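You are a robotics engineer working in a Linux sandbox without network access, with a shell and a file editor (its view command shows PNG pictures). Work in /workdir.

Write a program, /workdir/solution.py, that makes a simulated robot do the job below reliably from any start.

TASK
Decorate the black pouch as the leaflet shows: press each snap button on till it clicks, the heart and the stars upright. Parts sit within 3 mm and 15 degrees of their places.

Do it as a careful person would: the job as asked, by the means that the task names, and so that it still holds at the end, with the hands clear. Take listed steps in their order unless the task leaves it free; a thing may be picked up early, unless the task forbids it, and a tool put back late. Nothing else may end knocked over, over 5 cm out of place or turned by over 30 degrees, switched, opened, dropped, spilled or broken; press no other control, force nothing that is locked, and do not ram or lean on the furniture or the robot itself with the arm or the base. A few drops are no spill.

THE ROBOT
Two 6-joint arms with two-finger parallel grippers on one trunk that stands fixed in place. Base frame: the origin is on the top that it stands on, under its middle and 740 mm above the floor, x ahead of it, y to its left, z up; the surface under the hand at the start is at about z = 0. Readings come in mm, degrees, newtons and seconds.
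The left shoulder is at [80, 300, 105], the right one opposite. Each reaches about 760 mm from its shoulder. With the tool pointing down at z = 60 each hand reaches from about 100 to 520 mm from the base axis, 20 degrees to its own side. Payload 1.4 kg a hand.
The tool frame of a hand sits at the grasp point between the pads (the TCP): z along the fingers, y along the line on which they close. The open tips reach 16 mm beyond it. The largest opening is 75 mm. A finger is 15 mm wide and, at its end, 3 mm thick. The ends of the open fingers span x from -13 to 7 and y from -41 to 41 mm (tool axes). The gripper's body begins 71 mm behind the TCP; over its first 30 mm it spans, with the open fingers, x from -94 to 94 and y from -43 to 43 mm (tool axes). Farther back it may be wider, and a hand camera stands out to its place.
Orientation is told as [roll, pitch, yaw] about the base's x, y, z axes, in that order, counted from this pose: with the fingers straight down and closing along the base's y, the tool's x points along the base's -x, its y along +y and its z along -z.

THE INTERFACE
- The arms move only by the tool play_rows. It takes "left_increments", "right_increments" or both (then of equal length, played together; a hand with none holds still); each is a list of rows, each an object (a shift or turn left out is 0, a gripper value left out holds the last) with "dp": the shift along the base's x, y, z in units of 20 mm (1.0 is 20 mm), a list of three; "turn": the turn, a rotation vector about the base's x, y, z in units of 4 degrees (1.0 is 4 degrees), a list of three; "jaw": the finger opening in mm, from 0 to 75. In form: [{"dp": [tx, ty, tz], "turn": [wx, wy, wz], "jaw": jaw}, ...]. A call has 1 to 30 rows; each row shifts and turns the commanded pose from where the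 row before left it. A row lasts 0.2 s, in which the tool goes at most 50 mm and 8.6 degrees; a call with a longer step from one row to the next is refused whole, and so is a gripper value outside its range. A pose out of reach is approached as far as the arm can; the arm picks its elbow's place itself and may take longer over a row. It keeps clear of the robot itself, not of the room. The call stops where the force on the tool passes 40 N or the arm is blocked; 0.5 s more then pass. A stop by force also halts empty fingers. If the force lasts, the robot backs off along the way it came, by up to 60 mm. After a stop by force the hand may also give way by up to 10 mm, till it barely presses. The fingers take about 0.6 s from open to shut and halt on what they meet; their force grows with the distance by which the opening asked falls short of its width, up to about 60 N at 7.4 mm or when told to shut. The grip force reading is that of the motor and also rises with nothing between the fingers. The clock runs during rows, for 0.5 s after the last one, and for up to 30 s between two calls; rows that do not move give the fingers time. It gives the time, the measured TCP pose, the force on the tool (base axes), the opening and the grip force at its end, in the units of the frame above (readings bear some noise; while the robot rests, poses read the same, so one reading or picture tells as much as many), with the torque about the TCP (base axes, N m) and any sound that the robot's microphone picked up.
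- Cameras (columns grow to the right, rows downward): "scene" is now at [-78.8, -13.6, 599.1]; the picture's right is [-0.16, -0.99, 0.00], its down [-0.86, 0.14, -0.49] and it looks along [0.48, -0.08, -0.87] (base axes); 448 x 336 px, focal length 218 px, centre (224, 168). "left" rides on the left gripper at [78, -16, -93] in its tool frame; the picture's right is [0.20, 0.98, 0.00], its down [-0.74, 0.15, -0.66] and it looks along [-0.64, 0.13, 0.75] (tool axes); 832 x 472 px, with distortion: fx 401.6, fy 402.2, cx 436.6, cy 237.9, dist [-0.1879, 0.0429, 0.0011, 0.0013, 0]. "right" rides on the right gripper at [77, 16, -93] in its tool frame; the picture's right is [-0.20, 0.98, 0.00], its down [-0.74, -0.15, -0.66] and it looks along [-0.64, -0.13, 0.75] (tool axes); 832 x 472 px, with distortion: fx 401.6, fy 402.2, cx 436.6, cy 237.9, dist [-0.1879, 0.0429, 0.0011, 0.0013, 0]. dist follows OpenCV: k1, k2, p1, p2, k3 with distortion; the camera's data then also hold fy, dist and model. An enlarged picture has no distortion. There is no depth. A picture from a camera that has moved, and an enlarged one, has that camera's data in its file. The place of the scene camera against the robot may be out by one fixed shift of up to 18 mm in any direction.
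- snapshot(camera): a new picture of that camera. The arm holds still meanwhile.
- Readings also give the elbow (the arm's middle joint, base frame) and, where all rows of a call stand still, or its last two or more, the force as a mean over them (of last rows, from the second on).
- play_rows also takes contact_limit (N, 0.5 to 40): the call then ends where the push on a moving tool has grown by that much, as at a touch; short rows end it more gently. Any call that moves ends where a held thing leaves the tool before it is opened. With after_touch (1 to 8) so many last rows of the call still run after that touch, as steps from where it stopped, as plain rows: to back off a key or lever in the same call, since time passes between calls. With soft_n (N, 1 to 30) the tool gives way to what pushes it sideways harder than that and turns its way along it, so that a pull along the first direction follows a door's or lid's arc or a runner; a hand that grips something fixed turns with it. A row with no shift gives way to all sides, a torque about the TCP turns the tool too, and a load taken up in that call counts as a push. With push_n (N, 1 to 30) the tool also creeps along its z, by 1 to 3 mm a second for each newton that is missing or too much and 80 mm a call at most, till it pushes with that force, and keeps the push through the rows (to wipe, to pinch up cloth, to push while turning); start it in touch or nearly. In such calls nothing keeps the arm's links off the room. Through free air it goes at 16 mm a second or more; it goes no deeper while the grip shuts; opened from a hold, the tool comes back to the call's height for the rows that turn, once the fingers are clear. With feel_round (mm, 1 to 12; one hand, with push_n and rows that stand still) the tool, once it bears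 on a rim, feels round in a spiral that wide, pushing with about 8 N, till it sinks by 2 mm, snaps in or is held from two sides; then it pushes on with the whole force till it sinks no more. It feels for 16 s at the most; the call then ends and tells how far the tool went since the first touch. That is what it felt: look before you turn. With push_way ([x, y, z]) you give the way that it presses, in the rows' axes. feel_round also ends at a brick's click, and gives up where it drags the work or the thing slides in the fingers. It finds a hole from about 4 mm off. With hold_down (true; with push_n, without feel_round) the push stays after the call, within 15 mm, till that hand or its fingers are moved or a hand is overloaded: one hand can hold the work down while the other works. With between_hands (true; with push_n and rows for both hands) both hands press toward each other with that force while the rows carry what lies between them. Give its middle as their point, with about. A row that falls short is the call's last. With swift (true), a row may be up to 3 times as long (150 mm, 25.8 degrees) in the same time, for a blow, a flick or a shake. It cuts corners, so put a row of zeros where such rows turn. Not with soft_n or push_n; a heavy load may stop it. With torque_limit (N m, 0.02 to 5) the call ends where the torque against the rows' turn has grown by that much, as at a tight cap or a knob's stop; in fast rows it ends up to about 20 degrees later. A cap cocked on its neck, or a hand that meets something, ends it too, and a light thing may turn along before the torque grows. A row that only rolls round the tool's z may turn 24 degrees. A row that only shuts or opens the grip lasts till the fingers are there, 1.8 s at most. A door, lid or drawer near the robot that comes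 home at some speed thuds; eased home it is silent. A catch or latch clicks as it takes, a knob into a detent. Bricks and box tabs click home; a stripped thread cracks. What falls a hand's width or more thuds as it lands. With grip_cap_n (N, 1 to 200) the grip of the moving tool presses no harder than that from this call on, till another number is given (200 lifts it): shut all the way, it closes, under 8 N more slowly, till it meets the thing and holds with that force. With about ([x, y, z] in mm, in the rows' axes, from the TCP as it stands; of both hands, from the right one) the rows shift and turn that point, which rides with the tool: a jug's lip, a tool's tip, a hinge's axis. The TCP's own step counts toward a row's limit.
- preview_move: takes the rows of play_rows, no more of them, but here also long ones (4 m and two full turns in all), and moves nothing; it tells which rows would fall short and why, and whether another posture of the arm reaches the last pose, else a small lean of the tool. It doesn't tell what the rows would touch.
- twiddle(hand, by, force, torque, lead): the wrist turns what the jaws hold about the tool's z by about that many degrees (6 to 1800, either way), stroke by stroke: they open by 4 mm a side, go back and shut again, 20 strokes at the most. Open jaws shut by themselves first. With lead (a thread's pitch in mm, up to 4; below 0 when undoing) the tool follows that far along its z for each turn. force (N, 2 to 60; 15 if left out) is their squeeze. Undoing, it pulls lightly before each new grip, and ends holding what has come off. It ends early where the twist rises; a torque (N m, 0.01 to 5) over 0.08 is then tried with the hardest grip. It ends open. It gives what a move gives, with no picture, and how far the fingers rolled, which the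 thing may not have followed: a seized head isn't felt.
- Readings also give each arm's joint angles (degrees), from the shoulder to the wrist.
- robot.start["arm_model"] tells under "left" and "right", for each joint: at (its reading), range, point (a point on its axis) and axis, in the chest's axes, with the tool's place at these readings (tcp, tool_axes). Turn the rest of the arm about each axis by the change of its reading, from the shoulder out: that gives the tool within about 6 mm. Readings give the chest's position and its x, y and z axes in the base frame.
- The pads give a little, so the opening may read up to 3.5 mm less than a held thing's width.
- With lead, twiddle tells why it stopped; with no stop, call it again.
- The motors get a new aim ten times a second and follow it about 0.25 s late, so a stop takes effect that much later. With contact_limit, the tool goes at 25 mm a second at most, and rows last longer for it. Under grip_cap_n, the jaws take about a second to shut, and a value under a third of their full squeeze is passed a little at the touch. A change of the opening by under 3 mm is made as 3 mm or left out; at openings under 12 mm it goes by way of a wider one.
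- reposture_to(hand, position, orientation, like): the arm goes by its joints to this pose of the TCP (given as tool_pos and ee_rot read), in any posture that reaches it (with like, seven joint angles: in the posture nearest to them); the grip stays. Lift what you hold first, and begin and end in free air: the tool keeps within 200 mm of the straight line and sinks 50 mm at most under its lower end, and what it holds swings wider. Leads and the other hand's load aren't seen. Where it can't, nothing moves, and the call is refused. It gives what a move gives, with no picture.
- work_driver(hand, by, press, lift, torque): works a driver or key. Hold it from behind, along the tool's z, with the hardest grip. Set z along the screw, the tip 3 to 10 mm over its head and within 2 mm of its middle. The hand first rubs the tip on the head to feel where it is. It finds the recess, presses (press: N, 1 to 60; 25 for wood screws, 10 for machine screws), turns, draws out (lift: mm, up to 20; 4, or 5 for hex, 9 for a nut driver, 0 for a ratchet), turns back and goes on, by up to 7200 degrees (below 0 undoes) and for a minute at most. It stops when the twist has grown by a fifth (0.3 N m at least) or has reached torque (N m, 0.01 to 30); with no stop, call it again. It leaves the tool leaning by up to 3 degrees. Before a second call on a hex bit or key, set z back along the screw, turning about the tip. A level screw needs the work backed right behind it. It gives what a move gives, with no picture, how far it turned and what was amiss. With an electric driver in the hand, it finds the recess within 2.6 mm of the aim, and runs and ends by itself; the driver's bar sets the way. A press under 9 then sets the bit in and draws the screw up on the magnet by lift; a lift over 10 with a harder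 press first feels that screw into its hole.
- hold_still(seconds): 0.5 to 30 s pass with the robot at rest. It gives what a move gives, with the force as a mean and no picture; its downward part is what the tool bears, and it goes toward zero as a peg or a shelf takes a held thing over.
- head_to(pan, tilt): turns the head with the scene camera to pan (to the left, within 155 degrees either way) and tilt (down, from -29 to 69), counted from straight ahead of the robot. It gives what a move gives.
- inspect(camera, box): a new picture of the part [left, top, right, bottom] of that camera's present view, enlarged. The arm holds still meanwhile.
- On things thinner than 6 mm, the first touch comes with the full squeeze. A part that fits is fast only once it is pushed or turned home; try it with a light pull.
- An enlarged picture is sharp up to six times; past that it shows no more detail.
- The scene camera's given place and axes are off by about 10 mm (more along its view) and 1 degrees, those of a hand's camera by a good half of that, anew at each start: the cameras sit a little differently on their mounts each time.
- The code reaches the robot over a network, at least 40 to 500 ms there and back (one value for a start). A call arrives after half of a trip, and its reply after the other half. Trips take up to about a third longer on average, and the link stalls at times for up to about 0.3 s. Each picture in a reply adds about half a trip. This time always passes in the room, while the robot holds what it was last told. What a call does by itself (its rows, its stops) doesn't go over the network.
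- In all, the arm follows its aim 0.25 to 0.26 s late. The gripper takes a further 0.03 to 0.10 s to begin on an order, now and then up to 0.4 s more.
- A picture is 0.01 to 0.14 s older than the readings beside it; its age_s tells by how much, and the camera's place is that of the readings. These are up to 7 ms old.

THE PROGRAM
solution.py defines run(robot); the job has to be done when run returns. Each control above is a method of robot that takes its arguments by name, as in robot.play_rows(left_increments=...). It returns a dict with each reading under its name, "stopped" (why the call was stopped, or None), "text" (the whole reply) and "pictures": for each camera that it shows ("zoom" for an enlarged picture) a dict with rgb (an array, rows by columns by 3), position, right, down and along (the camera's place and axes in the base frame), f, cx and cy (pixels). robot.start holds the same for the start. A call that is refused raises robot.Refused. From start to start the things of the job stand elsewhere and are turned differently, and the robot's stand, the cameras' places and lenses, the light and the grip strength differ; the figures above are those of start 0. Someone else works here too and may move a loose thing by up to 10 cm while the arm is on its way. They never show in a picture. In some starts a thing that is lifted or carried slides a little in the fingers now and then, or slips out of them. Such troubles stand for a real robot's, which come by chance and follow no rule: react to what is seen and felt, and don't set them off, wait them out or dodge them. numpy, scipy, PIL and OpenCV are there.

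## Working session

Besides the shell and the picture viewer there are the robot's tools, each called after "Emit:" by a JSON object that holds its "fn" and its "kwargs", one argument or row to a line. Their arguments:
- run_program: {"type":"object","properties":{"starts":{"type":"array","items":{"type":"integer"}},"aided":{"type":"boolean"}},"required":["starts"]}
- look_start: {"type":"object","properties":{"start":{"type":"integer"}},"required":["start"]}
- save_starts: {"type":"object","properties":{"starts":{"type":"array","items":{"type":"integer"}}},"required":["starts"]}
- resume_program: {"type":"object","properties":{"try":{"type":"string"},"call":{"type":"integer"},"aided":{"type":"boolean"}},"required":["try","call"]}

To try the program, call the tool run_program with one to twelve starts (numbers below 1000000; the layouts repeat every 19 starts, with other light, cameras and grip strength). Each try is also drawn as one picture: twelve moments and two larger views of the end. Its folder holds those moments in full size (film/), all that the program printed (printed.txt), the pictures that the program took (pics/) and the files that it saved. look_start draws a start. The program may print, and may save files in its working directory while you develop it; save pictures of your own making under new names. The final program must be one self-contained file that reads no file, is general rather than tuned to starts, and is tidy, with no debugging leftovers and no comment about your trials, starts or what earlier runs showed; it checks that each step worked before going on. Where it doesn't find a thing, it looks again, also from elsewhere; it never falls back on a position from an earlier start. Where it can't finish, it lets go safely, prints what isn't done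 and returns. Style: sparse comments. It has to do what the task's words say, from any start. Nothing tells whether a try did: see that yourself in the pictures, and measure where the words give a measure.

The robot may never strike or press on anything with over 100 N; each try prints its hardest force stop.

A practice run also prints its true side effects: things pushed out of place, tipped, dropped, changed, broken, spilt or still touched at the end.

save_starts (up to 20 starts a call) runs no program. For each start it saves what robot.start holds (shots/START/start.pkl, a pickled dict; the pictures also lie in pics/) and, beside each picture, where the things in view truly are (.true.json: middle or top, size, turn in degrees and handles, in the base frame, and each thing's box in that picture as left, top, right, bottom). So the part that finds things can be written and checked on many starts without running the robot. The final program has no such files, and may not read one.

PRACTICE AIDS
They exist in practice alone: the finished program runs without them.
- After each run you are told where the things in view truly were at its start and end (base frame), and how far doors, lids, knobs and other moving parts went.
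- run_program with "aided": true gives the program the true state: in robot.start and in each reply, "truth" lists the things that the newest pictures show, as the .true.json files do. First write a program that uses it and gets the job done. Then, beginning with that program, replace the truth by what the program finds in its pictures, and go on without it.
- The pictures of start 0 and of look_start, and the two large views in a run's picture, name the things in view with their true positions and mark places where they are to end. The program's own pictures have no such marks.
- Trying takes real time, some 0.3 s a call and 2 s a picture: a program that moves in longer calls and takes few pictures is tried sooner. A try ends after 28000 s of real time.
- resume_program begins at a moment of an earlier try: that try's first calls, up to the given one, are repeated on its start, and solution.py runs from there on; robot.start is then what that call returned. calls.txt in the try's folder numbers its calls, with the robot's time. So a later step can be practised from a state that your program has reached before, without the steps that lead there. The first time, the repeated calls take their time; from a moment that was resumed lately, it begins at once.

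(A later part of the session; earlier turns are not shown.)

```bash
cd /workdir && cat src/h_plan.py; cat src/g_arm.py
```

```text
# ---------------------------------------------------------------- choosing how to hold a button and where to take it

SPINS = range(0, 360, 18)
TILTS = (0, -9, 9, -18, 18, -27, 27, -35, 35, -42, 42)
OPENING = 13.0
EYE = (78, 0, -93)


def holds(kind, upright):
    """Where the pads may meet a button: a price, the turn of their line, the point between them, the width there."""
    if kind == "heart":
        slanting = [(45 * upright, way - side * 47.4, np.array([side * 2.6, 2.4, 7.5]), 23.8) for side in (-1, 1) for way in (0, 180)]
        lengthwise = [(60, spin, np.array([0, 0, 7.5]), 24.6) for spin in (0, 180)]
        return [(0, spin, np.array([0, 5.5, 7.5]), 27.2) for spin in (90, 270)] + slanting + lengthwise
    if kind == "star":
        return [(0, spin + way, rz(spin) @ [0, 4.4, 7.5], 27.0) for spin in range(0, 360, 72) for way in (90, 270)]
    return [(0, spin, np.array([0, 0, 7.5]), 20.0) for spin in SPINS]


def fingertips(gap):
    return np.concatenate([finger(FINGER_END[:4], gap, side) for side in (-1, 1)])


def on_edge(pose):
    return 60 < lean_of(pose) < 120


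def falls_back(kind, up):
    """A cost for letting go of a button, with that way in its frame up, so that it may fall on its face."""
    shape, lean, way = SHAPES[kind], angle(up, UP), unit(up * [1, 1, 0])
    down, aside = shape.hull @ -way, shape.hull @ np.cross(way, UP)
    footing = aside[down > down.max() - 1.5]
    rolls_over = shape is not ROUND and lean > 75 and min(footing.max(), -footing.min()) < 5.5
    return min(60, 3 * max(0, lean - 101) + 35 * rolls_over)


def slanted(held, slant):
    """The way up in the tool's frame once the hand slants so as to set a held button more upright."""
    return turn(unit(np.cross(-UP, held[:3, 2])) * min(slant, angle(held[:3, 2], -UP))) @ -UP


def plainness(kind, eye):
    """How well a button shows from a place in its frame; 0.5 is enough to measure it."""
    facing = unit(eye - SHAPES[kind].middle)[2]
    return {"heart": max(facing, -0.7 * facing), "star": abs(facing)}.get(kind, facing + 0.5)


def lowest_tip(held, gap):
    """The fingertips' height over the stud's end of a button held at that pose in the tool's frame."""
    return apply(inv(held), fingertips(gap))[:, 2].min()


def drawn_back(kind, button, grasp, width):
    """How far a grasp has to be drawn back to keep the fingertips off the table, and later off the pouch."""
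    lowest = {"heart": 2.6, "star": 1.8}.get(kind, 3.2)
    floor = apply(button, SHAPES[kind].hull)[:, 2].min()
    tips = apply(grasp, fingertips(width + OPENING))
    back = (floor + lowest - 0.3 - apply(button, tips)[:, 2].min()) / -(button @ grasp)[2, 2]
    return max(0.0, back, (lowest + 0.2 - tips[:, 2].min()) / -grasp[2, 2] if lean_of(button) < 35 else 0.0)


def grasps(kind, button):
    """The ways to take a button as it lies: (price, the tool in the button's frame, width, a name for like ways)."""
    upright = lean_of(button) < 35
    depth, weight = (11.5, 0.25) if SHAPES[kind] is ROUND else (10.5, 0.5)
    for least, spin, middle, width in holds(kind, upright):
        for tilt in TILTS if upright else range(-180, 180, 4):
            rot = rz(spin) @ ry(tilt) @ DOWN
            axes = button[:3, :3] @ rot
            slant, skew = angle(axes[:, 2], -UP), abs(angle(axes[:, 1], UP) - 90)
            if slant > 45 or skew > 24:
                continue
            # On a flat button, slanting fingers reach lowest with one corner of their ends.
            corner = np.clip(1 - tilt / 9, -2.5, 2.5) if upright else np.clip(1 - 7 * axes[2, 0] * (not on_edge(button)), -2.5, 4.5)
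            grasp = frame(rot, middle - rot @ [corner, 0, depth])
            back = drawn_back(kind, button, grasp, width)
            price = least + weight * back ** 2 + (skew / 7) ** 2 + (min(abs(tilt), 30) / 14) ** 2 + (slant / 25) ** 2
            if upright and kind == "star":
                price += (tilt / 8) ** 2
            if not upright:
                price += 30 * np.clip(0.5 - plainness(kind, apply(grasp, EYE)), 0, 0.7)
            yield price, grasp @ frame(None, (0, 0, -back)), width, (spin % (SHAPES[kind].period or 1), tilt, round(back))


def seats(step):
    """The button's poses on the pouch that will do, with the stud's end on top of the socket, and their prices."""
    kind = STEPS[step][0]
    spins = {"heart": (0, -5, 5), "star": range(0, 360, 72)}.get(kind, SPINS)
    return [(3.0 * (kind == "heart" and spin != 0), frame(rz(spin), SOCKETS[step])) for spin in spins]


def crowding(tool, gap, things):
    """A cost for fingers that come near things, given as place and radius."""
    tips = apply(tool, np.r_[fingertips(gap), [(-11, s * (gap / 2 + 4), 6) for s in (-1, 1)]])
    room = min((norm((tips - place)[:, :2]).min() - radius for place, radius in things), default=99)
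    return squeeze(max(room, 0), 7) + 5 * max(0, min(-room, 4))


def best_seat(arm, step, held, width, pouch, seated):
    """The cost and the seat that suit an arm best, with a button held at that pose in the tool's frame."""
    others = [(apply(pouch, SOCKETS[k]), 10 if SHAPES[STEPS[k][0]] is ROUND else 14) for k in seated]
    marks = apply(pouch, np.delete(SOCKETS, step, 0))
    best = 3 * BARRED, None
    for price, seat in seats(step):
        tool = pouch @ seat @ inv(held)
        # Far out the arm is so soft that a push shoves the stud sideways.
        cost = price + arm.strain(tool, width) + max(0, norm((tool[:3, 3] - foot(arm.hand))[:2]) - 420) / 6
        if cost < min(best[0], BARRED):
            hover = shifted(tool, 20 * UP)
            ahead, aside, _ = apply(inv(hover), marks).T
            shown = (arm.lens.shows(arm.lens.project(apply(inv(hover @ arm.eye), marks)), 30) & (np.abs(aside) > -1.2 * ahead - 10)).sum()
            cost += (arm.strain(hover, width) + crowding(tool, width + 7, others) + 0.4 * (9 - shown)
                     + (arm.joints(tool)[5] / 70) ** 2)
            best = min(best, (cost, seat), key=lambda choice: choice[0])
    return best


def resting(kind, rot, place):
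    """A button's pose with its middle over a place and its lowest point on the table."""
    shape = SHAPES[kind]
    return frame(rot, (*(place - rot @ shape.middle)[:2], -(shape.hull @ rot[2]).min()))


# ---------------------------------------------------------------- an arm with its camera

TRAVEL = 64.0
BARRED = 100.0


class Setback(Exception):
    """A step didn't go as it should; it may be tried again."""


TROUBLES = (Setback, ValueError, cv2.error)


def stance_of(hand, q):
    """Azimuth and radius of the hand's root, height of the TCP, pitch, sway and roll."""
    *_, root, tool = links(hand, q)
    return np.array([q[0], norm((root - foot(hand))[:2]), tool[2, 3], q[1:4].sum() - 180, q[4], q[5]])


def stance_pose(hand, stance):
    azimuth, radius, height, pitch, sway, roll = stance
    rot = rz(azimuth) @ ry(pitch) @ rx(sway) @ rz(roll) @ DOWN
    place = foot(hand) + rz(azimuth)[:, 0] * radius + rot @ TCP
    return frame(rot, (*place[:2], height))


def detours(a, b):
    """Ways from one stance to another, the plainest first."""
    yield [a, b]
    height = max(a[2], b[2], TRAVEL)
    for radius in (260, 220, 300, 190, 172, 155):
        for ease in (1, 0):
            drawn = [np.array([s[0], radius, height, 0, 0, s[5] * ease]) for s in (a, b)]
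            yield [a, (drawn[0] + drawn[1]) / 2, b]
            yield [a, *drawn, b]
    chance = np.random.default_rng(0)
    for _ in range(200):
        aside = chance.normal(0, [22, 50, 15, 8, 4, 20])
        aside[2] = abs(aside[2])
        yield [a, a + aside, b + aside, b]
        yield [a, (a + b) / 2 + aside, b]
        yield [a, *([s[0], 180, height, 0, 0, 0] + aside * [0, 0.5, 3, 2, 2, 3] for s in (a, b)), b]


def stances_along(stances):
    for a, b in zip(stances, stances[1:]):
        yield from np.linspace(a, b, 4 + int((np.abs(b - a) / [3, 15, 15, 6, 6, 10]).max()))


def between(a, b, t):
    return frame(turn(t * turn_of(b @ inv(a))) @ a[:3, :3], a[:3, 3] + t * (b[:3, 3] - a[:3, 3]))


def rows_along(poses):
    return [{"dp": ((b[:3, 3] - a[:3, 3]) / 20).tolist(), "turn": (turn_of(b @ inv(a)) / 4).tolist()}
            for a, b in zip(poses, poses[1:])]


def squeeze(room, ample, most=10):
    """A cost that grows as some room shrinks from ample to none."""
    return BARRED - room if room < 0 else most * max(0.0, 1 - room / ample) ** 2


class Link:
    """The robot and its latest readings."""

    def __init__(self, robot):
        self.robot, self.state = robot, robot.start
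        self.snaps, self.popped = 0, False

    def call(self, control, **arguments):
        try:
            self.state = getattr(self.robot, control)(**arguments)
        except self.robot.Refused as refusal:
            raise Setback(f"a move was refused: {refusal}") from None
        # A stud snaps as it goes home, and pops if it comes out again.
        heard = str(self.state.get("heard"))
        net = heard.count("snap") - heard.count("pop")
        self.snaps, self.popped = self.snaps + net, net < 0 or (self.popped and net == 0)
        return self.state

    def picture(self, camera, box=None):
        if box is None:
            return View(self.robot.snapshot(camera=camera)["pictures"][camera])
        return View(self.robot.inspect(camera=camera, box=[int(v) for v in box])["pictures"]["zoom"])


class Arm:
    """Poses are true ones unless named read; the errors of the readings are learnt from what the camera sees."""

    def __init__(self, link, room, hand):
        self.link, self.room, self.hand = link, room, hand
        self.errors = np.zeros(8)
        self.sights = []
        self.lens = View(link.robot.start["pictures"][hand])
        self.eye = self.eye_read = inv(self.read()) @ self.lens.pose
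        self.balance = np.ones(3)
        self.home = self.neighbour = None
        self.balks, self.setbacks = [], 0
        self.held = self.width = None
        self.surety = 0.0

    def reading(self, name):
        return self.link.state[f"{self.hand}_{name}"]

    def gap(self):
        return self.reading("finger_gap")

    def read(self):
        rot = Rotation.from_euler("xyz", self.reading("ee_rot"), degrees=True).as_matrix()
        return frame(rot @ DOWN, self.reading("tool_pos"))

    def true(self, q, errors=None):
        errors = self.errors if errors is None else errors
        return shifted(tool_at(self.hand, q + errors[:6]), (*errors[6:], 0))

    def joints(self, pose):
        """What the joints read when the tool is truly at a pose."""
        q = joints_for(self.hand, shifted(pose, (*-self.errors[6:], 0)))
        return None if q is None else q - self.errors[:6]

    def joints_now(self):
        azimuth, shoulder, _, elbow, wrist, sway, roll = self.reading("joint angles")
        q, side = joints_for(self.hand, self.read()), SIDE[self.hand]
        return np.array([-side * azimuth, shoulder, elbow, wrist, side * (sway - 90), side * roll]) if q is None else q

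    def pose(self):
        return self.true(self.joints_now())

    def camera(self):
        return self.pose() @ self.eye

    def learn(self, thing, key, flat=False, place=None):
        """Note a thing's pose in the camera's frame: its origin is at the table's height, and it lies
        where it lay at other sights with that key, near the place where the scene camera saw it."""
        self.sights = self.sights[:4] + self.sights[4:][-30:] + [(self.joints_now(), self.eye @ thing, key, flat, place)]

        def misses(errors):
            out, last = [], {}
            for q, held, key, flat, place in self.sights:
                pose = self.true(q, errors) @ held
                before, last[key] = last.get(key, pose), pose
                out += [pose[2, 3] * (1 if flat else 0.6), *(pose - before)[:2, 3]]
                if flat:
                    out += [*(pose[:2, 2] * 130), (pose[:3, 0] @ before[:3, 1]) * 130]
                if place is not None:
                    out += [*(pose[:2, 3] - place[:2]) * 0.25]
            return np.array(out)

        self.errors = settle(misses, self.errors, [1.5, 2, 2, 2, 2, 2, 12, 12], 1.2, 4)

    # ---- where it can go

    def strain(self, pose, gap=40.0):
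        """How ill a pose suits the arm; BARRED or more if it can't or mustn't go there."""
        q = self.joints(pose)
        if q is None:
            return 3 * BARRED
        low, high = JOINT_RANGE[self.hand].T
        cost = squeeze(np.minimum(q - low, high - q).min() - 2, 6) + squeeze(q[2] - 30, 35) + squeeze(q[1] + 42, 8)
        if cost >= BARRED:
            return cost
        centres, radii = bulk(self.hand, q + self.errors[:6], gap)
        centres[:, :2] += self.errors[6:]
        heights, cluttered = (centres[:, 2] - radii)[:-4], (self.room.at(self.room.open, centres) < radii)[:-4]
        beside = norm(centres[:, None] - self.neighbour[0]) - self.neighbour[1]
        astray = (self.room.at(self.room.outside, centres) + radii)[norm((centres - foot(self.hand))[:, :2]) > 370]
        margin = max([-4.0] + [needed for balk, needed in self.balks if np.abs(q - balk).max() < 14])
        return (cost + squeeze(self_clearance(self.hand, q) - margin, 29, 48) + squeeze(self.room.clearance(centres, radii) - 4, 30)
                + squeeze(heights.min() - 3, 20) + squeeze(heights[cluttered].min(initial=99) - 17, 31, 38)
                + squeeze((beside.min(1) - radii).min() - 25, 40) + squeeze(90 - astray.max(initial=0), 40))

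    def reluctance(self):
        """A cost for an arm that keeps failing at the present step."""
        return 12.0 * max(0, self.setbacks - 1)

    def stance(self, pose):
        q = self.joints(pose)
        if q is None:
            raise Setback("a pose is out of reach")
        return stance_of(self.hand, q + self.errors[:6])

    def standing(self, stance):
        return shifted(stance_pose(self.hand, stance), (*self.errors[6:], 0))

    def raised(self, pose, height=TRAVEL):
        """A pose at least that high over the given one, drawn in or leant where the arm needs it."""
        if pose[2, 3] >= height:
            return pose
        out = unit((pose[:3, 3] - foot(self.hand)) * [1, 1, 0])
        choices = [(abs(inward) / 15 + abs(lean) / 4, frame(turn(lean * np.cross(out, UP)) @ pose[:3, :3], (*(pose[:2, 3] - inward * out[:2]), height)))
                   for inward in (0, 15, 30, -15) for lean in (0, 6, 12, -6)]
        if self.strain(choices[0][1]) < 3:
            return choices[0][1]
        return min(choices, key=lambda choice: choice[0] + self.strain(choice[1]))[1]

    def route(self, goal):
        """The stances by which the hand gets to a goal, and the worst strain on the way beyond that of its ends."""
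        ends = max(self.strain(self.pose(), self.gap()), self.strain(goal, self.gap()))
        best = np.inf, None
        for count, stances in enumerate(detours(self.stance(self.pose()), self.stance(goal))):
            worst = 0.0
            for stance in stances_along(stances):
                worst = max(worst, self.strain(self.standing(stance), self.gap()))
                if worst >= best[0] - 1:
                    break
            else:
                best = worst, stances
            if best[0] < ends + 3 or (count > 15 and best[0] < BARRED / 4):
                break
        return best[1], best[0] if best[0] > ends + 3 else 0.0

    # ---- moving

    def play(self, rows, **options):
        for k in range(0, len(rows), 30):
            snaps = self.link.snaps
            reply = self.link.call("play_rows", **{f"{self.hand}_increments": rows[k:k + 30]}, **options)
            if self.link.snaps > snaps and self.width and not options:
                raise Setback("the held button snapped in before or after the push")
            if reply["stopped"]:
                raise Setback(f"the {self.hand} arm stopped: {reply['stopped']}")
            if "out of reach" in reply["text"]:
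                q = self.joints_now()
                self.balks.append((q, min(self_clearance(self.hand, q) + 3, 20)))
                raise Setback(f"the {self.hand} arm fell short of a pose")

    def aims(self, path, step):
        """Read poses along path(t), t from 0 to 1, about step mm apart, easing in and out."""
        marks = [path(t) for t in np.linspace(0, 1, 13)]
        size = max(max(norm(b[:3, 3] - a[:3, 3]) / step, norm(turn_of(b @ inv(a))) / 7) for a, b in zip(marks, marks[1:]))
        count = max(1, int(np.ceil(12 * size)))
        weights = np.r_[0.4, np.ones(count), 0.4] if count > 2 else np.ones(count)
        joints = [self.joints(path(t)) for t in np.cumsum(weights) / weights.sum()]
        if any(q is None for q in joints):
            raise Setback("a pose is out of reach")
        return [tool_at(self.hand, q) for q in joints]

    def glide(self, goal, step=12.0):
        start = self.pose()
        self.play(rows_along([self.read()] + self.aims(lambda t: between(start, goal, t), step)) + [{}])

    def climb(self, goal):
        """Go up to a pose, anew while the hand stays well below it, as it does after a push."""
        for _ in range(4):
            self.glide(goal)
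            if self.pose()[2, 3] > goal[2, 3] - 7:
                return

    def rise(self):
        if self.pose()[2, 3] < TRAVEL - 6:
            self.climb(self.raised(self.pose()))

    def travel(self, goal, jaw=None):
        """Go over everything on the table to a goal, or to the travelling height above it."""
        self.rise()
        stances, worst = self.route(self.raised(goal))
        if worst >= BARRED:
            raise Setback(f"there is no clear way for the {self.hand} arm")
        poses = [self.read()]
        for a, b in zip(stances, stances[1:]):
            poses += self.aims(lambda t: self.standing(a + t * (b - a)), 32.0)
        rows = rows_along(poses) + [{}]
        if jaw is not None:
            rows[0]["jaw"] = float(jaw)
        self.play(rows)

    def reach(self, goal, near, tries=3):
        """Come at a pose along the fingers, with the same run-up each time, so that the joints' slack is the same.
        near is for each of the tool's axes. Gives the pose at which the hand has met something, or None."""
        shorts = [0.0]
        for k in range(tries):
            start = self.pose()
            aim = goal if k == 0 else between(start, goal, 0.8)
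            behind = aim @ frame(None, (0, 0, -9))
            poses = self.aims(lambda t: between(start, behind, t), 12.0) + self.aims(lambda t: between(behind, aim, t), 4.0)
            self.play(rows_along([self.read()] + poses) + [{}])
            end = self.pose()
            miss = (inv(end) @ goal)[:3, 3]
            stalled = k > 0 and sum(shorts) + miss[2] > 9 and miss[2] > 0.6 * shorts[-1]
            shorts.append(miss[2])
            if miss[2] > 1 and (self.reading("wrist_force")[2] > 6 or stalled):
                self.glide(end @ frame(None, (0, 0, -sum(shorts))))
                return end
            if (np.abs(miss) < near).all():
                break
        return None

    def creep(self, base, height, near, tries=12):
        """Come down to a height over a pose, each joint from the same side every time, so that its slack is
        the same; near is for the tool's x, since trim can see to its y."""
        goal = shifted(base, height * UP)
        low, high, q = self.joints(base), self.joints(shifted(base, 8 * UP)), self.joints(goal)
        if low is None or high is None or q is None:
            raise Setback("a pose is out of reach")
        back = np.sign(high - low) * np.clip(np.abs(high - low), 0.9, 3.0)
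        back[[0, 4, 5]] = 0.7, -1.2, 1.5
        for k in range(tries):
            start, now = self.pose(), self.joints_now()
            aim = now + (q - now) * (0.7 if k > 1 else 1)
            lead = self.aims(lambda t: between(start, self.true(aim + back), t), 12.0)
            self.play(rows_along([self.read()] + lead + [tool_at(self.hand, aim + t * back) for t in (1, 0.5, 0.15, 0)]) + [{}])
            miss = np.abs((inv(self.pose()) @ goal)[:3, 3])
            if (miss < np.array([near * (1 + k / 8), 1.5, 1.2 + near])).all():
                return

    def trim(self, sideways, near=0.12):
        """Shift the fingers along their closing line by the roll alone, which has little slack."""
        goal = self.joints_now()[5] + np.degrees(-sideways / TCP[0])
        for _ in range(5):
            q = self.joints_now()
            if abs(goal - q[5]) < np.degrees(near / TCP[0]):
                return
            self.play(rows_along([tool_at(self.hand, q), tool_at(self.hand, np.r_[q[:5], goal])]))

    def jaw(self, opening):
        self.play([{"jaw": float(opening)}, {}])

    def push(self, force, rows):
        self.play([{}] * rows, push_n=force, push_way=[0, 0, -1])

    def ease(self):
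        """Take the load off after a push, which leaves a soft arm's command far below the hand."""
        for _ in range(5):
            force, height = self.reading("wrist_force")[2], self.pose()[2, 3]
            if force < 3:
                return
            self.play([{"dp": [0, 0, min(force, 6) / 15]}, {}])
            if self.pose()[2, 3] > height + 1.5:
                return

    def back_off(self):
        """Go straight back from what lies between the fingers."""
        goal = self.pose() @ frame(None, (0, 0, -20))
        self.climb(min(goal, shifted(self.pose(), 20 * UP), key=lambda pose: self.strain(pose, self.gap()) >= BARRED))

    def let_go(self):
        """Open before easing off, since pads that still grip can draw a stud out."""
        self.jaw(max(self.width, self.gap()) + 7)
        self.held = self.width = None
        self.ease()
        self.back_off()

    # ---- seeing

    def look(self):
        return self.link.picture(self.hand)

    def zoom(self, point, half):
        """An enlarged picture round a point in the camera's frame, half mm high to each side."""
        lens = self.lens
        size = np.array([lens.size[0] / lens.size[1], 1]) * max(half * lens.f[0] / point[2], lens.size[1] / 12)
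        size *= min(1, (lens.size[1] - 2) / 2 / size[1])
        middle = np.clip(lens.project(point), size, lens.size - size)
        return self.link.picture(self.hand, np.r_[middle - size, middle + size])
```

```bash
cd /workdir && cat dev/e17.py; cat dev/t82.py; cat dev/t88.py; cat dev/rep.py; for s in 1 5 8 9 12 14; do echo "== $s"; cat runs/046_start$s/printed.txt | head -50; done
```

```text
TROUBLES=(Exception,)
_run=run
def run(robot):
    robot=Spy(robot)
    seed=int(abs(robot.start['left_tool_pos'][2])*10+abs(robot.start['right_tool_pos'][0])*10); rng=np.random.default_rng(seed)
    left=[3]; armed=[None]
    _press,_play=Job.press,Arm.play
    def press(s,arm,step):
        if left[0] and angle(arm.held[:3,2],-UP)<33:
            left[0]-=1; note('snapped',step=-1)
            spots=[p for p in s.bare_spots(arm) if 200<norm(p-foot(arm.hand))<420 and p[0]>100 and s.room.clearance(p[None]+20*UP,10)>90] or s.bare_spots(arm)
            if left[0]<2:
                for i in rng.permutation(len(spots)):
                    p=spots[i]; goal=frame(rz(heading(p-foot(arm.hand))+rng.uniform(-60,60))@DOWN,p+64*UP)
                    if arm.strain(goal)<10: break
                arm.travel(goal)
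            armed[0]=s
        return _press(s,arm,step)
    def play(arm,rows,**o):
        if armed[0] and arm.width and not o and len(rows)>=6 and arm.pose()[2,3]>45:
            k=int(rng.integers(0,min(len(rows),27)-2)); rows=[dict(r) for r in rows[:k+3]]; rows[k]['jaw']=arm.gap()+6
            note('drop',kind='heart'); armed[0].start_step(); armed[0]=None; tries[0]=0
            try: _play(arm,rows+[{}])
            except Setback: pass
            raise Setback('dropped on purpose')
        return _play(arm,rows,**o)
    tries=[0]
    def decorate(s):
        s.insist(s.begin,0); s.start_step()
        while tries[0]<16:
            try: s.do_step(0); break
            except Exception as e: note('setback',text=traceback.format_exc() if not isinstance(e,Setback) else str(e),step=0); tries[0]+=1
            with suppress(Exception): s.recover(0)
        print('seated',list(s.seated),'drops',3-left[0])
    Job.press,Arm.play,Job.decorate=press,play,decorate
    Job.finish=lambda s:None
    try: _run(robot)
    finally: dump()
exec(open('dev/lib.py').read())
run,what=sys.argv[1],sys.argv[2]; last=None
for n,name,k,r,pic in calls(run):
    for t in r.get('truth') or []:
        if what in t['name']:
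            p=np.r_[t['centre'],t.get('tilt',0)]
            if last is None or norm(p-last)>3: print(n,p.round(0),end=' | '); last=p
print()
exec(open('dev/lib.py').read())
rows=[]
for run in sys.argv[1:]:
    try: L=list(calls(run))
    except Exception: continue
    for i,(n,name,k,r,pic) in enumerate(L):
        if name=='note:relay' and k['kind']=='heart' and 40<lean_of(k['button'])<112:
            out=None; pre=None
            for n2,nm,k2,r2,_ in L[i:i+40]:
                for t in r2.get('truth') or []:
                    if 'heart' in t['name']:
                        if nm=='snapshot' and t['centre'][2]<13.5 and out is None: out=t['tilt']
                        if out is None and nm=='play_rows' and not any('jaw' in row for v in k2.values() if isinstance(v,list) for row in v if isinstance(row,dict)) and t['centre'][2]>12.5: pre=(t['tilt'],t['centre'][2])
            down=k['button'][:3,:3].T@-UP
            rows.append((abs(round(np.degrees(np.arctan2(down[0],-down[1])))),k.get('gap',0),round(lean_of(k['button'])),pre,out,run[5:],n))
for r in sorted(rows,key=lambda r:r[:3]): print(*r)
exec(open('dev/lib.py').read())
L=pickle.load(open(sys.argv[1]+'/log.pkl','rb')); a,b=(int(sys.argv[2]),int(sys.argv[3])) if len(sys.argv)>2 else (0,9999); n=0; only=sys.argv[4].split(',') if len(sys.argv)>4 else None
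f=lambda x,d=1:np.array2string(np.round(np.asarray(x,float),d),separator=' ',max_line_width=300,formatter={'float_kind':lambda v:'%g'%(v+0)})
truth=[]
for name,k,r in L[1:]:
    if not name.startswith('note'):
        n+=1; truth=r.get('truth') or truth
        if a<=n<=b and (r.get('stopped') or 'out of reach' in r.get('text','')): print(n,'STOP',r['stopped'])
        continue
    t=name[5:]
    if not a<=n<=b or (only and t not in only): continue
    if t=='fingers': print(n,t,k['h'],round(k['share'],2))
    elif t=='pouch': print(n,t,k['h'][0],round(k['q'],1),f(twist(k['cam']@inv(k['pose']))))
    elif t=='measure': print(n,t,k['h'][0],k['kind'],round(k['q'],2),k['pose'] is not None and (f((k['cam']@k['pose'])[:3,3]),round(lean_of(k['cam']@k['pose']))))
    elif t=='grasp': print(n,t,k['h'][0],round(k['cost'],1),'tilt',round(angle(k['grasp'][:3,2],-UP)),'q',f(joints_for(k['h'],k['button']@k['grasp']),0))
    elif t=='fit': print(n,t,round(k['q'],2),'d',f((inv(k['fingers'][0])@k['pose']-inv(k['fingers'][0])@k['prior'])[:3,3]),f(turn_of(inv(k['fingers'][0])@k['pose']@inv(k['prior'])@k['fingers'][0])),'at',f(apply(inv(k['fingers'][0])@k['pose'],(0,0,7.5))),'gap',k['fingers'][1])
    elif t=='shut': print(n,t,f(k['miss']),k['gap'])
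    elif t=='aimed': print(n,t,f(k['miss'][:3,3],2))
    elif t=='attempt': print(n,t,round(k['deeper'],1))
    elif t=='push': print(n,t,k['force'],round(k['z'],1),f(k['F'],0),'SNAP' if 'snap' in k['text'] else '')
    elif t=='touch': print(n,t,f(twist(k['stud'])),round(k['deeper'],1))
    elif t=='relay': print(n,t,k['kind'],k['h'][0],'cost',round(k['cost'],1),'lean',round(k['lean']),'->',round(lean_of(k['button'])),f(k['button'][:3,3],0))
    elif t=='setback': print(n,t,k['step'],k['text'][-200:])
    elif t=='topple': print(n,t,k['h'][0],round(k['cost'],1),f(k['button'][:3,3]),f(k['button'][:3,2],2))
    elif t=='snapped': print(n,t,k['step'])
    elif t=='confirm': print(n,t,k['kind'],k['button'] is not None and f(twist(inv(k['seat'])@k['button'])))
    elif t=='seat': print(n,t,{a:(round(b,1) if isinstance(b,float) else b) for a,b in k.items()})
== 1
seated [] drops 2
== 5
seated [] drops 1
== 8
seated [] drops 1
== 9
seated [] drops 1
== 12
seated [] drops 2
== 14
seated [] drops 1
```

```bash
cd /workdir && for s in 5 9; do echo "== $s"; python dev/t82.py runs/046_start$s heart; python dev/rep.py runs/046_start$s 0 9999 measure,grasp,relay,setback,topple,snapped,shut | cut -c1-150; done
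```

```text
== 5
1 [ 423. -228.    7.   18.] | 38 [ 422. -229.   15.   18.] | 40 [ 422. -229.   55.   18.] | 41 [ 388. -302.    7.  180.] | 54 [ 386. -301.   15.  178.] | 56 [ 390. -300.   56.  176.] | 57 [ 433. -323.   60.  104.] | 59 [ 432. -323.   24.  103.] | 60 [ 433. -322.   12.  102.] | 61 [ 438. -333.    7.  180.] | 82 [ 437. -332.   17.  179.] | 84 [ 437. -332.   54.  179.] | 85 [ 402. -289.   60.  108.] | 87 [ 401. -290.   23.  106.] | 88 [ 402. -290.   10.  106.] | 89 [ 399. -279.    7.  180.] | 115 [ 399. -279.   17.  180.] | 117 [ 399. -279.   53.  180.] | 118 [ 403. -288.   59.  119.] | 120 [ 402. -289.   25.  116.] | 121 [ 403. -289.   10.  116.] | 255 [ 392. -269.    7.  180.] | 267 [ 390. -269.   16.  179.] | 269 [ 390. -269.   54.  179.] | 270 [ 364. -390.   69.  105.] | 272 [ 364. -390.   26.  104.] | 273 [ 364. -390.   18.  104.] | 274 [ 361. -388.   12.   97.] | 289 [ 357. -422.    7.  180.] | 306 [ 355. -421.   13.  179.] | 307 [ 357. -422.   21.  180.] | 309 [ 357. -422.   52.  180.] | 310 [ 401. -221.   63.  106.] | 312 [ 402. -218.   27.  106.] | 313 [ 402. -217.   11.  106.] | 314 [ 404. -206.    7.  180.] | 355 [ 402. -205.   20.  179.] | 357 [ 402. -205.   46.  174.] | 358 [154. 133.  57. 109.] | 360 [154. 136.  17. 108.] | 361 [154. 136.  10. 108.] | 362 [160. 145.   7. 180.] | 377 [159. 145.  18. 179.] | 379 [159. 144.  51. 179.] | 380 [161. 102.  62. 113.] | 382 [160. 101.  22. 113.] | 384 [178. 104.   7. 180.] | 397 [178. 105.  18. 180.] | 399 [178. 105.  51. 180.] | 400 [157. 105.  60. 106.] | 402 [157. 106.  20. 106.] | 403 [158. 104.  12. 105.] | 404 [154.  94.   7. 180.] | 424 [154.  96.  19. 180.] | 426 [154.  95.  50. 180.] | 427 [155. 135.  54. 103.] | 429 [156. 137.  18. 102.] | 430 [156. 137.  10. 102.] | 431 [162. 147.   7. 180.]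 | 443 [163. 148.  17. 180.] | 445 [163. 148.  51. 180.] | 446 [155. 105.  56. 102.] | 448 [156. 105.  24. 102.] | 449 [156. 105.  16. 101.] | 450 [174.  97.   7. 180.] | 
27 measure r heart 0.93 ('[429.2 -214.3 -1]', 18)
27 grasp r 39.1 tilt 9 q [18 14 114 31 -18 -42]
37 shut [0.3 1.2 -0.9] 25.9
39 snapped -1
39 relay heart r cost -0.3 lean 10 -> 0 [400 -340 0]
41 setback 0 dropped on purpose
45 measure r heart 0.84 ('[386.7 -287.1 9.3]', 177)
45 grasp r 69.8 tilt 148 q [-15 37 92 69 22 -48]
53 shut [0.7 1.8 0.1] 23.0
55 relay heart r cost 34.4 lean 144 -> 98 [432 -298 12]
67 measure r heart 0.87 ('[438.4 -317.6 9]', 178)
67 grasp r 113.9 tilt 140 q [-11 10 125 14 27 41]
81 shut [-1.3 -0.9 0.1] 22.8
83 relay heart r cost 23.2 lean 140 -> 107 [402 -277 12]
94 measure r heart 0.86 ('[398.6 -263.1 7.6]', 178)
94 grasp r 128.0 tilt 140 q [19 19 111 51 -39 -90]
101 setback 0 the right hand has met something
106 measure r heart 0.83 ('[398.2 -263.7 6.9]', 173)
106 grasp r 164.4 tilt 148 q [9 4 129 18 -3 7]
114 shut [-2.4 -0.1 0.7] 23.0
116 relay heart r cost 46.8 lean 148 -> 115 [402 -277 13]
127 measure r heart 0.49 ('[401.3 -266.3 11]', 174)
130 measure r heart 0.59 ('[407.1 -157.1 25.5]', 175)
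133 measure r heart 0.55 ('[364.9 -128.9 22.4]', 178)
134 measure r heart 0.33 ('[370.7 -54.8 27.5]', 174)
135 measure r heart 0.0 False
139 measure r heart 0.55 ('[404.8 -259.2 -11]', 66)
143 measure r heart 0.62 ('[411.1 -34.7 5.6]', 171)
146 measure r heart 0.63 ('[411.3 -33.5 4.2]', 174)
149 measure r heart 0.57 ('[395.3 -41.9 20.2]', 170)
152 measure r heart 0.66 ('[402.2 -256.9 -0.8]', 66)
159 measure r heart 0.62 ('[400.3 -255.3 3.7]', 66)
186 measure r heart 0.63 ('[402.4 -253.6 2.2]', 60)
189 measure r heart 0.68 ('[400.6 -260.1 -9.7]', 66)
193 measure r heart 0.48 ('[409.1 -272.7 9]', 177)
196 measure r heart 0.38 ('[379.4 -265.6 16.6]', 88)
199 measure r heart 0.63 ('[403.4 -254.2 3]', 60)
202 measure r heart 0.57 ('[401.5 -266.7 9.2]', 171)
218 measure r heart 0.57 ('[414.2 -141.9 21.4]', 170)
221 measure r heart 0.56 ('[418.8 -125.5 3.3]', 167)
224 measure r heart 0.56 ('[415 -141.3 20.5]', 171)
227 measure r heart 0.55 ('[364.8 -128.4 23.2]', 179)
234 measure r heart 0.64 ('[410.4 -32 5.5]', 174)
237 measure r heart 0.64 ('[410.4 -32.3 5.3]', 174)
240 measure r heart 0.54 ('[396.4 -35.2 19.1]', 171)
243 measure r heart 0.7 ('[405.6 -262.8 -17.6]', 65)
249 measure r heart 0.58 ('[401.8 -259.6 -7.3]', 66)
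249 grasp r 162.8 tilt 44 q [3 34 91 70 18 105]
249 topple r 5.8 [405.6 -262.8 -17.6] [0.34 -0.84 0.42]
259 measure r heart 0.82 ('[390.4 -253.2 9.9]', 177)
259 grasp r 160.1 tilt 148 q [-14 12 131 27 32 -102]
266 shut [-1.1 0.4 0.6] 26.4
268 relay heart r cost 3.3 lean 147 -> 101 [366 -367 15]
279 measure r heart 0.55 ('[365.1 -375.3 -12.9]', 85)
282 measure r heart 0.68 ('[362.7 -392.3 1.8]', 88)
285 measure r heart 0.47 ('[365.1 -375.4 -2.3]', 94)
285 grasp r 182.0 tilt 76 q [-15 28 96 69 -15 -79]
285 topple r 0.0 [362.7 -392.3 1.8] [0.08 1 0.03]
293 measure r heart 0.88 ('[360.6 -410.9 9]', 180)
293 grasp r 151.3 tilt 148 q [-3 41 88 75 -23 42]
305 shut [0.2 0.6 -1] 23.3
308 relay heart r cost 49.8 lean 152 -> 106 [400 -208 12]
320 measure r heart 0.88 ('[403.9 -185.3 8.5]', 178)
320 grasp r 209.3 tilt 136 q [5 22 108 50 43 91]
331 setback 0 the fingers don't get round the heart button
336 measure r heart 0.89 ('[403.5 -185.1 8.5]', 178)
336 grasp l 216.1 tilt 144 q [-52 56 52 39 -18 -28]
342 measure l heart 0.71 ('[405.1 -190.6 15.3]', 179)
345 measure l heart 0.8 ('[402.3 -192.2 16.2]', 177)
345 grasp l 206.0 tilt 140 q [-51 53 58 32 -22 -29]
354 shut [1 1 -0.8] 23.0
356 relay heart l cost 31.2 lean 140 -> 107 [150 144 12]
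367 measure l heart 0.85 ('[159.4 156.3 9.3]', 179)
367 grasp l 189.8 tilt 152 q [-65 22 118 69 7 -12]
376 shut [-1.7 -0.3 1] 26.2
378 relay heart l cost 30.3 lean 131 -> 85 [147 113 15]
389 measure l heart 0.79 ('[178.3 115.7 10.3]', 178)
389 grasp l 214.7 tilt 152 q [-89 -1 141 46 25 -77]
396 shut [-0.8 -0.9 0.4] 23.0
398 relay heart l cost 29.8 lean 157 -> 111 [157 122 12]
410 measure l heart 0.87 ('[153.9 103.6 8.8]', 179)
410 grasp l 207.2 tilt 136 q [-88 -23 154 29 41 62]
423 shut [-1 0.2 0.4] 22.8
425 relay heart l cost 17.8 lean 136 -> 103 [150 144 11]
436 measure l heart 0.86 ('[161.8 158.4 9.4]', 179)
436 grasp l 251.0 tilt 148 q [-82 17 127 64 19 -33]
442 shut [0.6 0 0.5] 23.0
444 relay heart l cost 31.6 lean 147 -> 101 [148 118 17]
451 setback 0 the heart button doesn't go on
453 setback 0 the heart button doesn't go on
453 setback 0 the heart button doesn't go on
453 setback 0 the heart button doesn't go on
453 setback 0 the heart button doesn't go on
453 setback 0 the heart button doesn't go on
453 setback 0 the heart button doesn't go on
453 setback 0 the heart button doesn't go on
453 setback 0 the heart button doesn't go on
453 setback 0 the heart button doesn't go on
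453 setback 0 the heart button doesn't go on
453 setback 0 the heart button doesn't go on
453 setback 0 the heart button doesn't go on
== 9
1 [ 183. -126.    7.   18.] | 48 [ 182. -126.   18.   18.] | 50 [ 183. -125.   52.   18.] | 51 [187. -78.   7. 180.] | 239 [186. -81.  19. 179.] | 241 [186. -79.  52. 179.] | 242 [120. -75.  54. 105.] | 244 [119. -75.  18. 104.] | 245 [119. -75.  10. 103.] | 246 [114. -67.   7. 180.] | 269 [114. -67.  17. 180.] | 271 [113. -67.  47. 180.] | 272 [183. 101.  61. 104.] | 274 [182. 106.  19. 103.] | 275 [183. 106.  12. 103.] | 276 [192. 115.   7. 180.] | 298 [192. 114.  16. 180.] | 300 [192. 114.  49. 180.] | 301 [ 122. -103.   62.  115.] | 303 [ 121. -105.   18.  102.] | 304 [ 121. -104.   13.  102.] | 305 [ 121. -104.   12.   97.] | 320 [122. -95.  12.  93.] | 321 [121. -95.  12.  97.] | 333 [124. -86.  13.  80.] | 334 [ 119. -104.    7.  180.] | 356 [ 118. -101.   15.  179.] | 358 [ 118. -102.   50.  179.] | 359 [183. 102.  59. 104.] | 361 [183. 105.  20. 104.] | 362 [183. 104.  11. 103.] | 363 [192. 114.   7. 180.] | 377 [191. 113.  18. 179.] | 379 [189. 114.  52. 179.] | 380 [400. 374.  62. 107.] | 382 [400. 382.  19. 106.] | 383 [404. 383.  10. 106.] | 384 [407. 394.   7. 180.] | 399 [405. 394.  18. 179.] | 401 [404. 394.  53. 179.] | 402 [206. 117.  59. 102.] | 403 [185. 105.  58. 101.] | 405 [185. 104.  27. 101.] | 406 [185. 103.  16. 101.] | 407 [198. 108.   7. 180.] | 420 [199. 109.  18. 178.] | 422 [199. 110.  52. 178.] | 423 [163. 106.  59. 111.] | 424 [184. 102.  60. 103.] | 426 [184. 105.  19. 102.] | 427 [185. 106.  11. 102.] | 428 [195. 105.   7. 180.] | 451 [194. 107.  16. 180.] | 453 [195. 108.  51. 180.] | 454 [113. -66.  63. 107.] | 456 [113. -64.  21. 107.] | 457 [114. -70.  17. 105.] | 458 [107. -82.   7. 180.] | 475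 [106. -80.  16. 180.] | 477 [106. -81.  48. 180.] | 478 [400. 375.  62. 107.] | 480 [402. 391.  25. 106.] | 481 [404. 392.  13. 106.] | 482 [408. 389.   8.  90.] | 483 [400. 388.   8.  90.] | 962 [400. 388.  20.  90.] | 964 [401. 388.  53.  90.] | 965 [155.  19.  57.  81.] | 966 [118.   6.  57.  77.] | 968 [115.   5.  18.  77.] | 969 [115.   6.   9.  77.] | 970 [102.  -4.   7. 180.] | 
39 measure r heart 0.94 ('[187.7 -116.2 2]', 17)
39 grasp r 9.8 tilt 9 q [68 10 121 56 -5 36]
47 shut [-0.6 0.2 1] 26.2
49 snapped -1
51 setback 0 dropped on purpose
55 measure r heart 0.16 ('[251.3 -11.4 29.5]', 180)
56 measure r heart 0.38 ('[220.5 47.1 41.1]', 178)
57 measure r heart 0.0 False
60 measure r heart 0.0 False
61 measure r heart 0.33 ('[290.4 -6.5 16.6]', 179)
62 measure r heart 0.42 ('[303.6 67 28.6]', 180)
65 measure r heart 0.0 False
66 measure r heart 0.52 ('[278.4 51.9 7.7]', 167)
67 measure r heart 0.47 ('[322.7 10.3 19.2]', 165)
70 measure r heart 0.09 ('[271 42.1 26]', 179)
71 measure r heart 0.51 ('[272.2 95.2 24.4]', 164)
72 measure r heart 0.42 ('[342.9 35.1 19.4]', 168)
75 measure r heart 0.45 ('[280 -5.2 30.5]', 166)
76 measure r heart 0.0 False
77 measure r heart 0.0 False
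80 measure r heart 0.0 False
81 measure r heart 0.4 ('[304.2 0.1 45.7]', 177)
82 measure r heart 0.0 False
88 measure l heart 0.57 ('[142.2 144 4.5]', 170)
91 measure l heart 0.51 ('[149.8 151.1 1.7]', 168)
94 measure l heart 0.54 ('[140.6 141 4.3]', 172)
111 measure l heart 0.56 ('[150.6 146.3 -0.3]', 172)
114 measure l heart 0.54 ('[148.5 150.2 1.7]', 174)
117 measure l heart 0.55 ('[140.3 143.9 7]', 171)
122 measure l heart 0.55 ('[142.6 141.4 3.2]', 169)
125 measure l heart 0.52 ('[150.1 150.6 -2.4]', 170)
128 measure l heart 0.54 ('[141 139.1 1.4]', 173)
137 measure l heart 0.59 ('[142.3 141.6 2.7]', 172)
140 measure l heart 0.58 ('[149.4 146.2 1.8]', 173)
143 measure l heart 0.58 ('[142.3 143.3 4.7]', 174)
146 measure l heart 0.54 ('[150.2 149.6 1.3]', 168)
149 measure l heart 0.53 ('[140 144.2 10.6]', 174)
152 measure l heart 0.51 ('[141.8 140.6 -1.8]', 172)
157 measure l heart 0.59 ('[141.8 144 4.3]', 170)
160 measure l heart 0.56 ('[150.8 150.3 -4.5]', 174)
163 measure l heart 0.56 ('[141.6 142.2 0.3]', 176)
181 measure l heart 0.59 ('[149.7 146.7 3]', 174)
184 measure l heart 0.56 ('[147.9 150.6 1.1]', 172)
187 measure l heart 0.55 ('[140.8 139.5 0.5]', 174)
199 measure l heart 0.58 ('[150.3 147.5 -5.5]', 172)
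202 measure l heart 0.55 ('[143.8 143.4 1.9]', 173)
205 measure l heart 0.55 ('[147.5 151.9 4.4]', 168)
208 measure l heart 0.5 ('[152.3 150.5 -5.8]', 173)
211 measure l heart 0.51 ('[150.1 139.7 1.6]', 168)
214 measure l heart 0.53 ('[142.6 143.3 3.4]', 172)
225 measure r heart 0.88 ('[188.8 -64.3 9.4]', 179)
225 grasp r 85.2 tilt 136 q [77 -13 148 17 -34 -48]
238 shut [-2.2 -1.5 1] 22.9
240 relay heart r cost 12.1 lean 137 -> 104 [124 -66 11]
251 measure r heart 0.89 ('[115 -52.3 10.8]', 179)
251 grasp l 111.9 tilt 140 q [-68 15 117 38 -40 -75]
257 measure l heart 0.82 ('[121.5 -60.3 13.9]', 180)
257 grasp l 105.3 tilt 136 q [-66 18 113 41 -43 -77]
268 shut [1 -0.3 1.4] 22.9
270 relay heart l cost 9.8 lean 135 -> 102 [185 109 11]
281 measure l heart 0.83 ('[199.2 125.2 9.7]', 179)
281 grasp r 117.5 tilt 136 q [65 21 114 7 25 29]
286 measure r heart 0.6 ('[193.1 130.3 12.1]', 178)
287 measure r heart 0.82 ('[192.2 128.4 14.2]', 179)
287 grasp r 114.2 tilt 136 q [67 20 114 7 23 27]
297 shut [-0.4 -1.1 -0.4] 26.0
299 relay heart r cost 10.2 lean 135 -> 102 [123 -88 15]
311 measure r heart 0.89 ('[124.4 -83.2 10.4]', 96)
314 measure r heart 0.88 ('[124.1 -83.1 11]', 96)
317 measure r heart 0.71 ('[113.6 -108.6 20.1]', 77)
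317 grasp r 91.4 tilt 88 q [75 -4 133 43 -3 -4]
317 topple r 1.9 [124.4 -83.2 10.4] [-0.32 -0.94 -0.11]
324 measure r heart 0.89 ('[124 -75.2 10.4]', 96)
327 measure r heart 0.89 ('[124.2 -75 11]', 96)
330 measure r heart 0.69 ('[115.1 -101.1 21.7]', 76)
330 grasp r 92.1 tilt 88 q [76 -3 132 43 -3 -1]
330 topple r 0.0 [124.2 -75 11] [-0.25 -0.96 -0.11]
337 measure r heart 0.88 ('[120.3 -90.2 10.7]', 178)
337 grasp l 151.4 tilt 140 q [-70 23 106 41 -40 -75]
343 measure l heart 0.87 ('[127.1 -96.5 13.5]', 180)
343 grasp l 144.4 tilt 136 q [-68 25 103 44 -44 -78]
355 shut [0.1 -1 -1.1] 22.9
357 relay heart l cost 11.1 lean 136 -> 103 [185 109 11]
368 measure l heart 0.82 ('[199.9 123.1 9.8]', 179)
368 grasp l 145.8 tilt 152 q [-20 1 140 46 -26 76]
376 shut [0.6 0.4 -0.1] 23.1
378 relay heart l cost 46.3 lean 151 -> 105 [398 388 12]
390 measure l heart 0.88 ('[406.7 411.8 9.2]', 179)
390 grasp l 195.8 tilt 136 q [5 12 122 26 40 61]
398 shut [-1.4 -1.1 0.7] 22.9
400 relay heart l cost 42.5 lean 136 -> 103 [184 111 17]
412 measure l heart 0.88 ('[206.3 117.8 9.3]', 179)
412 grasp l 164.9 tilt 148 q [-85 -3 147 36 32 -88]
419 shut [0.9 -0.1 0.1] 22.9
421 relay heart l cost 36.0 lean 144 -> 98 [182 114 12]
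433 measure l heart 0.58 ('[202.9 115.1 9.4]', 179)
434 measure l heart 0.61 ('[203.3 114.9 8.3]', 178)
435 measure l heart 0.41 ('[317 132.1 27.8]', 174)
438 measure l heart 0.57 ('[143.3 143.3 -0.4]', 173)
439 measure l heart 0.46 ('[191.1 120.4 20.1]', 179)
442 measure l heart 0.86 ('[202 116.2 10.3]', 179)
442 grasp l 177.0 tilt 148 q [-78 17 123 58 25 -52]
450 shut [0.4 -0.2 0.9] 26.0
452 relay heart l cost 43.1 lean 149 -> 103 [124 -53 15]
464 measure l heart 0.81 ('[114.4 -75.6 13.7]', 180)
464 grasp l 214.8 tilt 152 q [-64 34 94 60 -27 73]
474 shut [-0.9 -0.3 0.8] 23.1
476 relay heart l cost 12.2 lean 151 -> 105 [398 388 12]
488 measure l heart 0.38 ('[394.2 395.9 11.6]', 94)
491 measure l heart 0.39 ('[394.3 395.8 11.6]', 94)
494 measure l heart 0.9 ('[401.6 396.2 3.5]', 88)
494 grasp l 183.5 tilt 88 q [23 28 95 54 -4 33]
509 setback 0 the fingers don't get round the heart button
514 measure l heart 0.49 ('[399.5 405.3 -8.8]', 84)
517 measure l heart 0.47 ('[400.3 406.6 -11]', 83)
520 measure l heart 0.63 ('[426 403.2 -31.7]', 75)
523 measure l heart 0.57 ('[142.3 143.8 3.1]', 170)
526 measure l heart 0.53 ('[149.8 151.2 1.5]', 169)
529 measure l heart 0.53 ('[141.2 142 1.6]', 170)
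546 measure l heart 0.56 ('[143.1 139.8 -0.2]', 173)
549 measure l heart 0.54 ('[147.8 139.8 1]', 170)
552 measure l heart 0.55 ('[140.6 142 6.6]', 172)
557 measure l heart 0.59 ('[151.9 147.1 1.2]', 168)
560 measure l heart 0.5 ('[152 150 -7.6]', 177)
563 measure l heart 0.52 ('[141.2 141.9 1.4]', 172)
572 measure l heart 0.55 ('[147.1 149 2.5]', 174)
575 measure l heart 0.55 ('[150.5 146.5 2.2]', 169)
578 measure l heart 0.55 ('[147.5 150.1 7.9]', 168)
581 measure l heart 0.55 ('[146.9 150.4 5.8]', 167)
584 measure l heart 0.57 ('[140 145 11.5]', 173)
587 measure l heart 0.52 ('[141.2 139.4 4.7]', 168)
592 measure l heart 0.59 ('[142.4 142.1 0.8]', 170)
595 measure l heart 0.53 ('[151.1 150.6 -4.9]', 175)
598 measure l heart 0.58 ('[139.6 147.3 15.1]', 167)
616 measure l heart 0.55 ('[150.4 146.8 3.2]', 168)
619 measure l heart 0.58 ('[148.2 150.6 6.4]', 166)
622 measure l heart 0.55 ('[140.7 144.3 8.4]', 169)
635 measure l heart 0.57 ('[151.3 147.8 -4.2]', 172)
638 measure l heart 0.56 ('[145.4 142.5 -3.2]', 175)
641 measure l heart 0.55 ('[147.6 151.6 4.5]', 168)
644 measure l heart 0.54 ('[154 150.2 -5]', 169)
647 measure l heart 0.5 ('[150.7 140.7 3.1]', 175)
650 measure l heart 0.52 ('[141.5 144 6.8]', 167)
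663 measure l heart 0.55 ('[410.7 194.9 -1.2]', 175)
666 measure l heart 0.54 ('[400.3 236 17.2]', 170)
669 measure l heart 0.47 ('[395.7 237.5 10]', 179)
672 measure l heart 0.53 ('[402.6 195.1 1.7]', 173)
678 measure r heart 0.5 ('[400.7 -118.3 6.6]', 174)
683 measure l heart 0.48 ('[398.5 403 -6.9]', 88)
687 measure l heart 0.56 ('[188 -11.8 7.5]', 167)
694 measure l heart 0.41 ('[342.4 72.8 53.5]', 178)
697 measure l heart 0.07 ('[356.3 50.5 32.3]', 176)
700 measure l heart 0.0 False
703 measure l heart 0.42 ('[331.2 106.7 45.2]', 177)
703 setback 0 no loose heart button is to be seen
706 measure l heart 0.49 ('[400.5 408.6 -13.6]', 83)
709 measure l heart 0.48 ('[400.6 408.3 -12.1]', 82)
712 measure l heart 0.51 ('[383.2 398 32.9]', 88)
728 measure l heart 0.58 ('[143.3 141.9 2.2]', 172)
731 measure l heart 0.57 ('[148.4 149.9 6.9]', 166)
734 measure l heart 0.55 ('[140 145.8 10.8]', 169)
739 measure l heart 0.61 ('[142.6 144.5 5.1]', 172)
742 measure l heart 0.55 ('[148.9 151.1 3.1]', 167)
745 measure l heart 0.57 ('[143.1 142 -1.9]', 177)
754 measure l heart 0.56 ('[143.8 142.3 -0.4]', 174)
757 measure l heart 0.6 ('[141.6 144 6.4]', 171)
760 measure l heart 0.55 ('[142.7 143.7 4.1]', 173)
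763 measure l heart 0.53 ('[149 150 -2.1]', 170)
766 measure l heart 0.59 ('[139.7 146.3 11.5]', 170)
769 measure l heart 0.55 ('[141.8 141.3 -0.4]', 173)
774 measure l heart 0.57 ('[142 142.4 1.4]', 170)
777 measure l heart 0.54 ('[149.7 150.4 -2.3]', 173)
780 measure l heart 0.55 ('[142.7 143.2 0.6]', 177)
795 measure r heart 0.55 ('[144.9 151.1 -2.4]', 171)
798 measure r heart 0.55 ('[149.3 135.1 28.1]', 176)
801 measure r heart 0.51 ('[152 146.5 -10.4]', 169)
810 measure r heart 0.54 ('[141.6 155.5 -3.5]', 172)
813 measure r heart 0.54 ('[137.9 148.2 1.9]', 174)
816 measure r heart 0.62 ('[144.9 126 35.5]', 174)
819 measure r heart 0.56 ('[141.4 141.2 18.5]', 172)
822 measure r heart 0.5 ('[143.6 151.5 15]', 169)
825 measure r heart 0.52 ('[148.1 149.5 0.5]', 169)
831 measure l heart 0.56 ('[141.9 142.8 5.4]', 171)
834 measure l heart 0.52 ('[143.8 141.3 8.9]', 165)
837 measure l heart 0.56 ('[140.5 142.3 6.3]', 171)
850 measure l heart 0.53 ('[403 194.4 0.5]', 174)
853 measure l heart 0.52 ('[399 241.2 10.6]', 166)
856 measure l heart 0.49 ('[398.1 242.3 8.2]', 174)
859 measure l heart 0.55 ('[366.9 185 28.8]', 178)
865 measure r heart 0.48 ('[396.3 -114.8 9.6]', 177)
870 measure l heart 0.54 ('[396.4 397.8 4.3]', 88)
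873 measure l heart 0.48 ('[398.1 402.4 -4.7]', 88)
876 measure l heart 0.88 ('[400.6 396.5 4]', 88)
876 grasp l 201.5 tilt 88 q [23 28 95 54 -4 33]
889 setback 0 the fingers don't get round the heart button
895 measure l heart 0.49 ('[400.1 405.1 -8.5]', 84)
898 measure l heart 0.48 ('[400.5 407.1 -12.4]', 84)
901 measure l heart 0.9 ('[400.7 395.8 3.7]', 88)
901 grasp l 219.2 tilt 88 q [23 28 95 54 -4 34]
912 setback 0 the fingers don't get round the heart button
917 measure l heart 0.5 ('[399.8 404.4 -7.4]', 83)
920 measure l heart 0.5 ('[400.3 406.1 -9.5]', 82)
923 measure l heart 0.9 ('[401.2 396.5 3.8]', 88)
923 grasp l 237.3 tilt 88 q [23 28 95 54 -4 33]
936 setback 0 the fingers don't get round the heart button
941 measure l heart 0.49 ('[400.2 405.7 -10.8]', 84)
944 measure l heart 0.48 ('[400.9 408.1 -13.9]', 83)
947 measure l heart 0.9 ('[401.1 396.4 4.1]', 88)
947 grasp l 251.4 tilt 116 q [14 8 123 25 15 40]
961 shut [-0.7 -1.7 1.2] 22.9
963 relay heart l cost -0.5 lean 117 -> 76 [126 14 8]
971 setback 0 the heart button doesn't go on
973 setback 0 the heart button doesn't go on
973 setback 0 the heart button doesn't go on
973 setback 0 the heart button doesn't go on
973 setback 0 the heart button doesn't go on
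973 setback 0 the heart button doesn't go on
973 setback 0 the heart button doesn't go on
973 setback 0 the heart button doesn't go on
973 setback 0 the heart button doesn't go on
973 setback 0 the heart button doesn't go on
```

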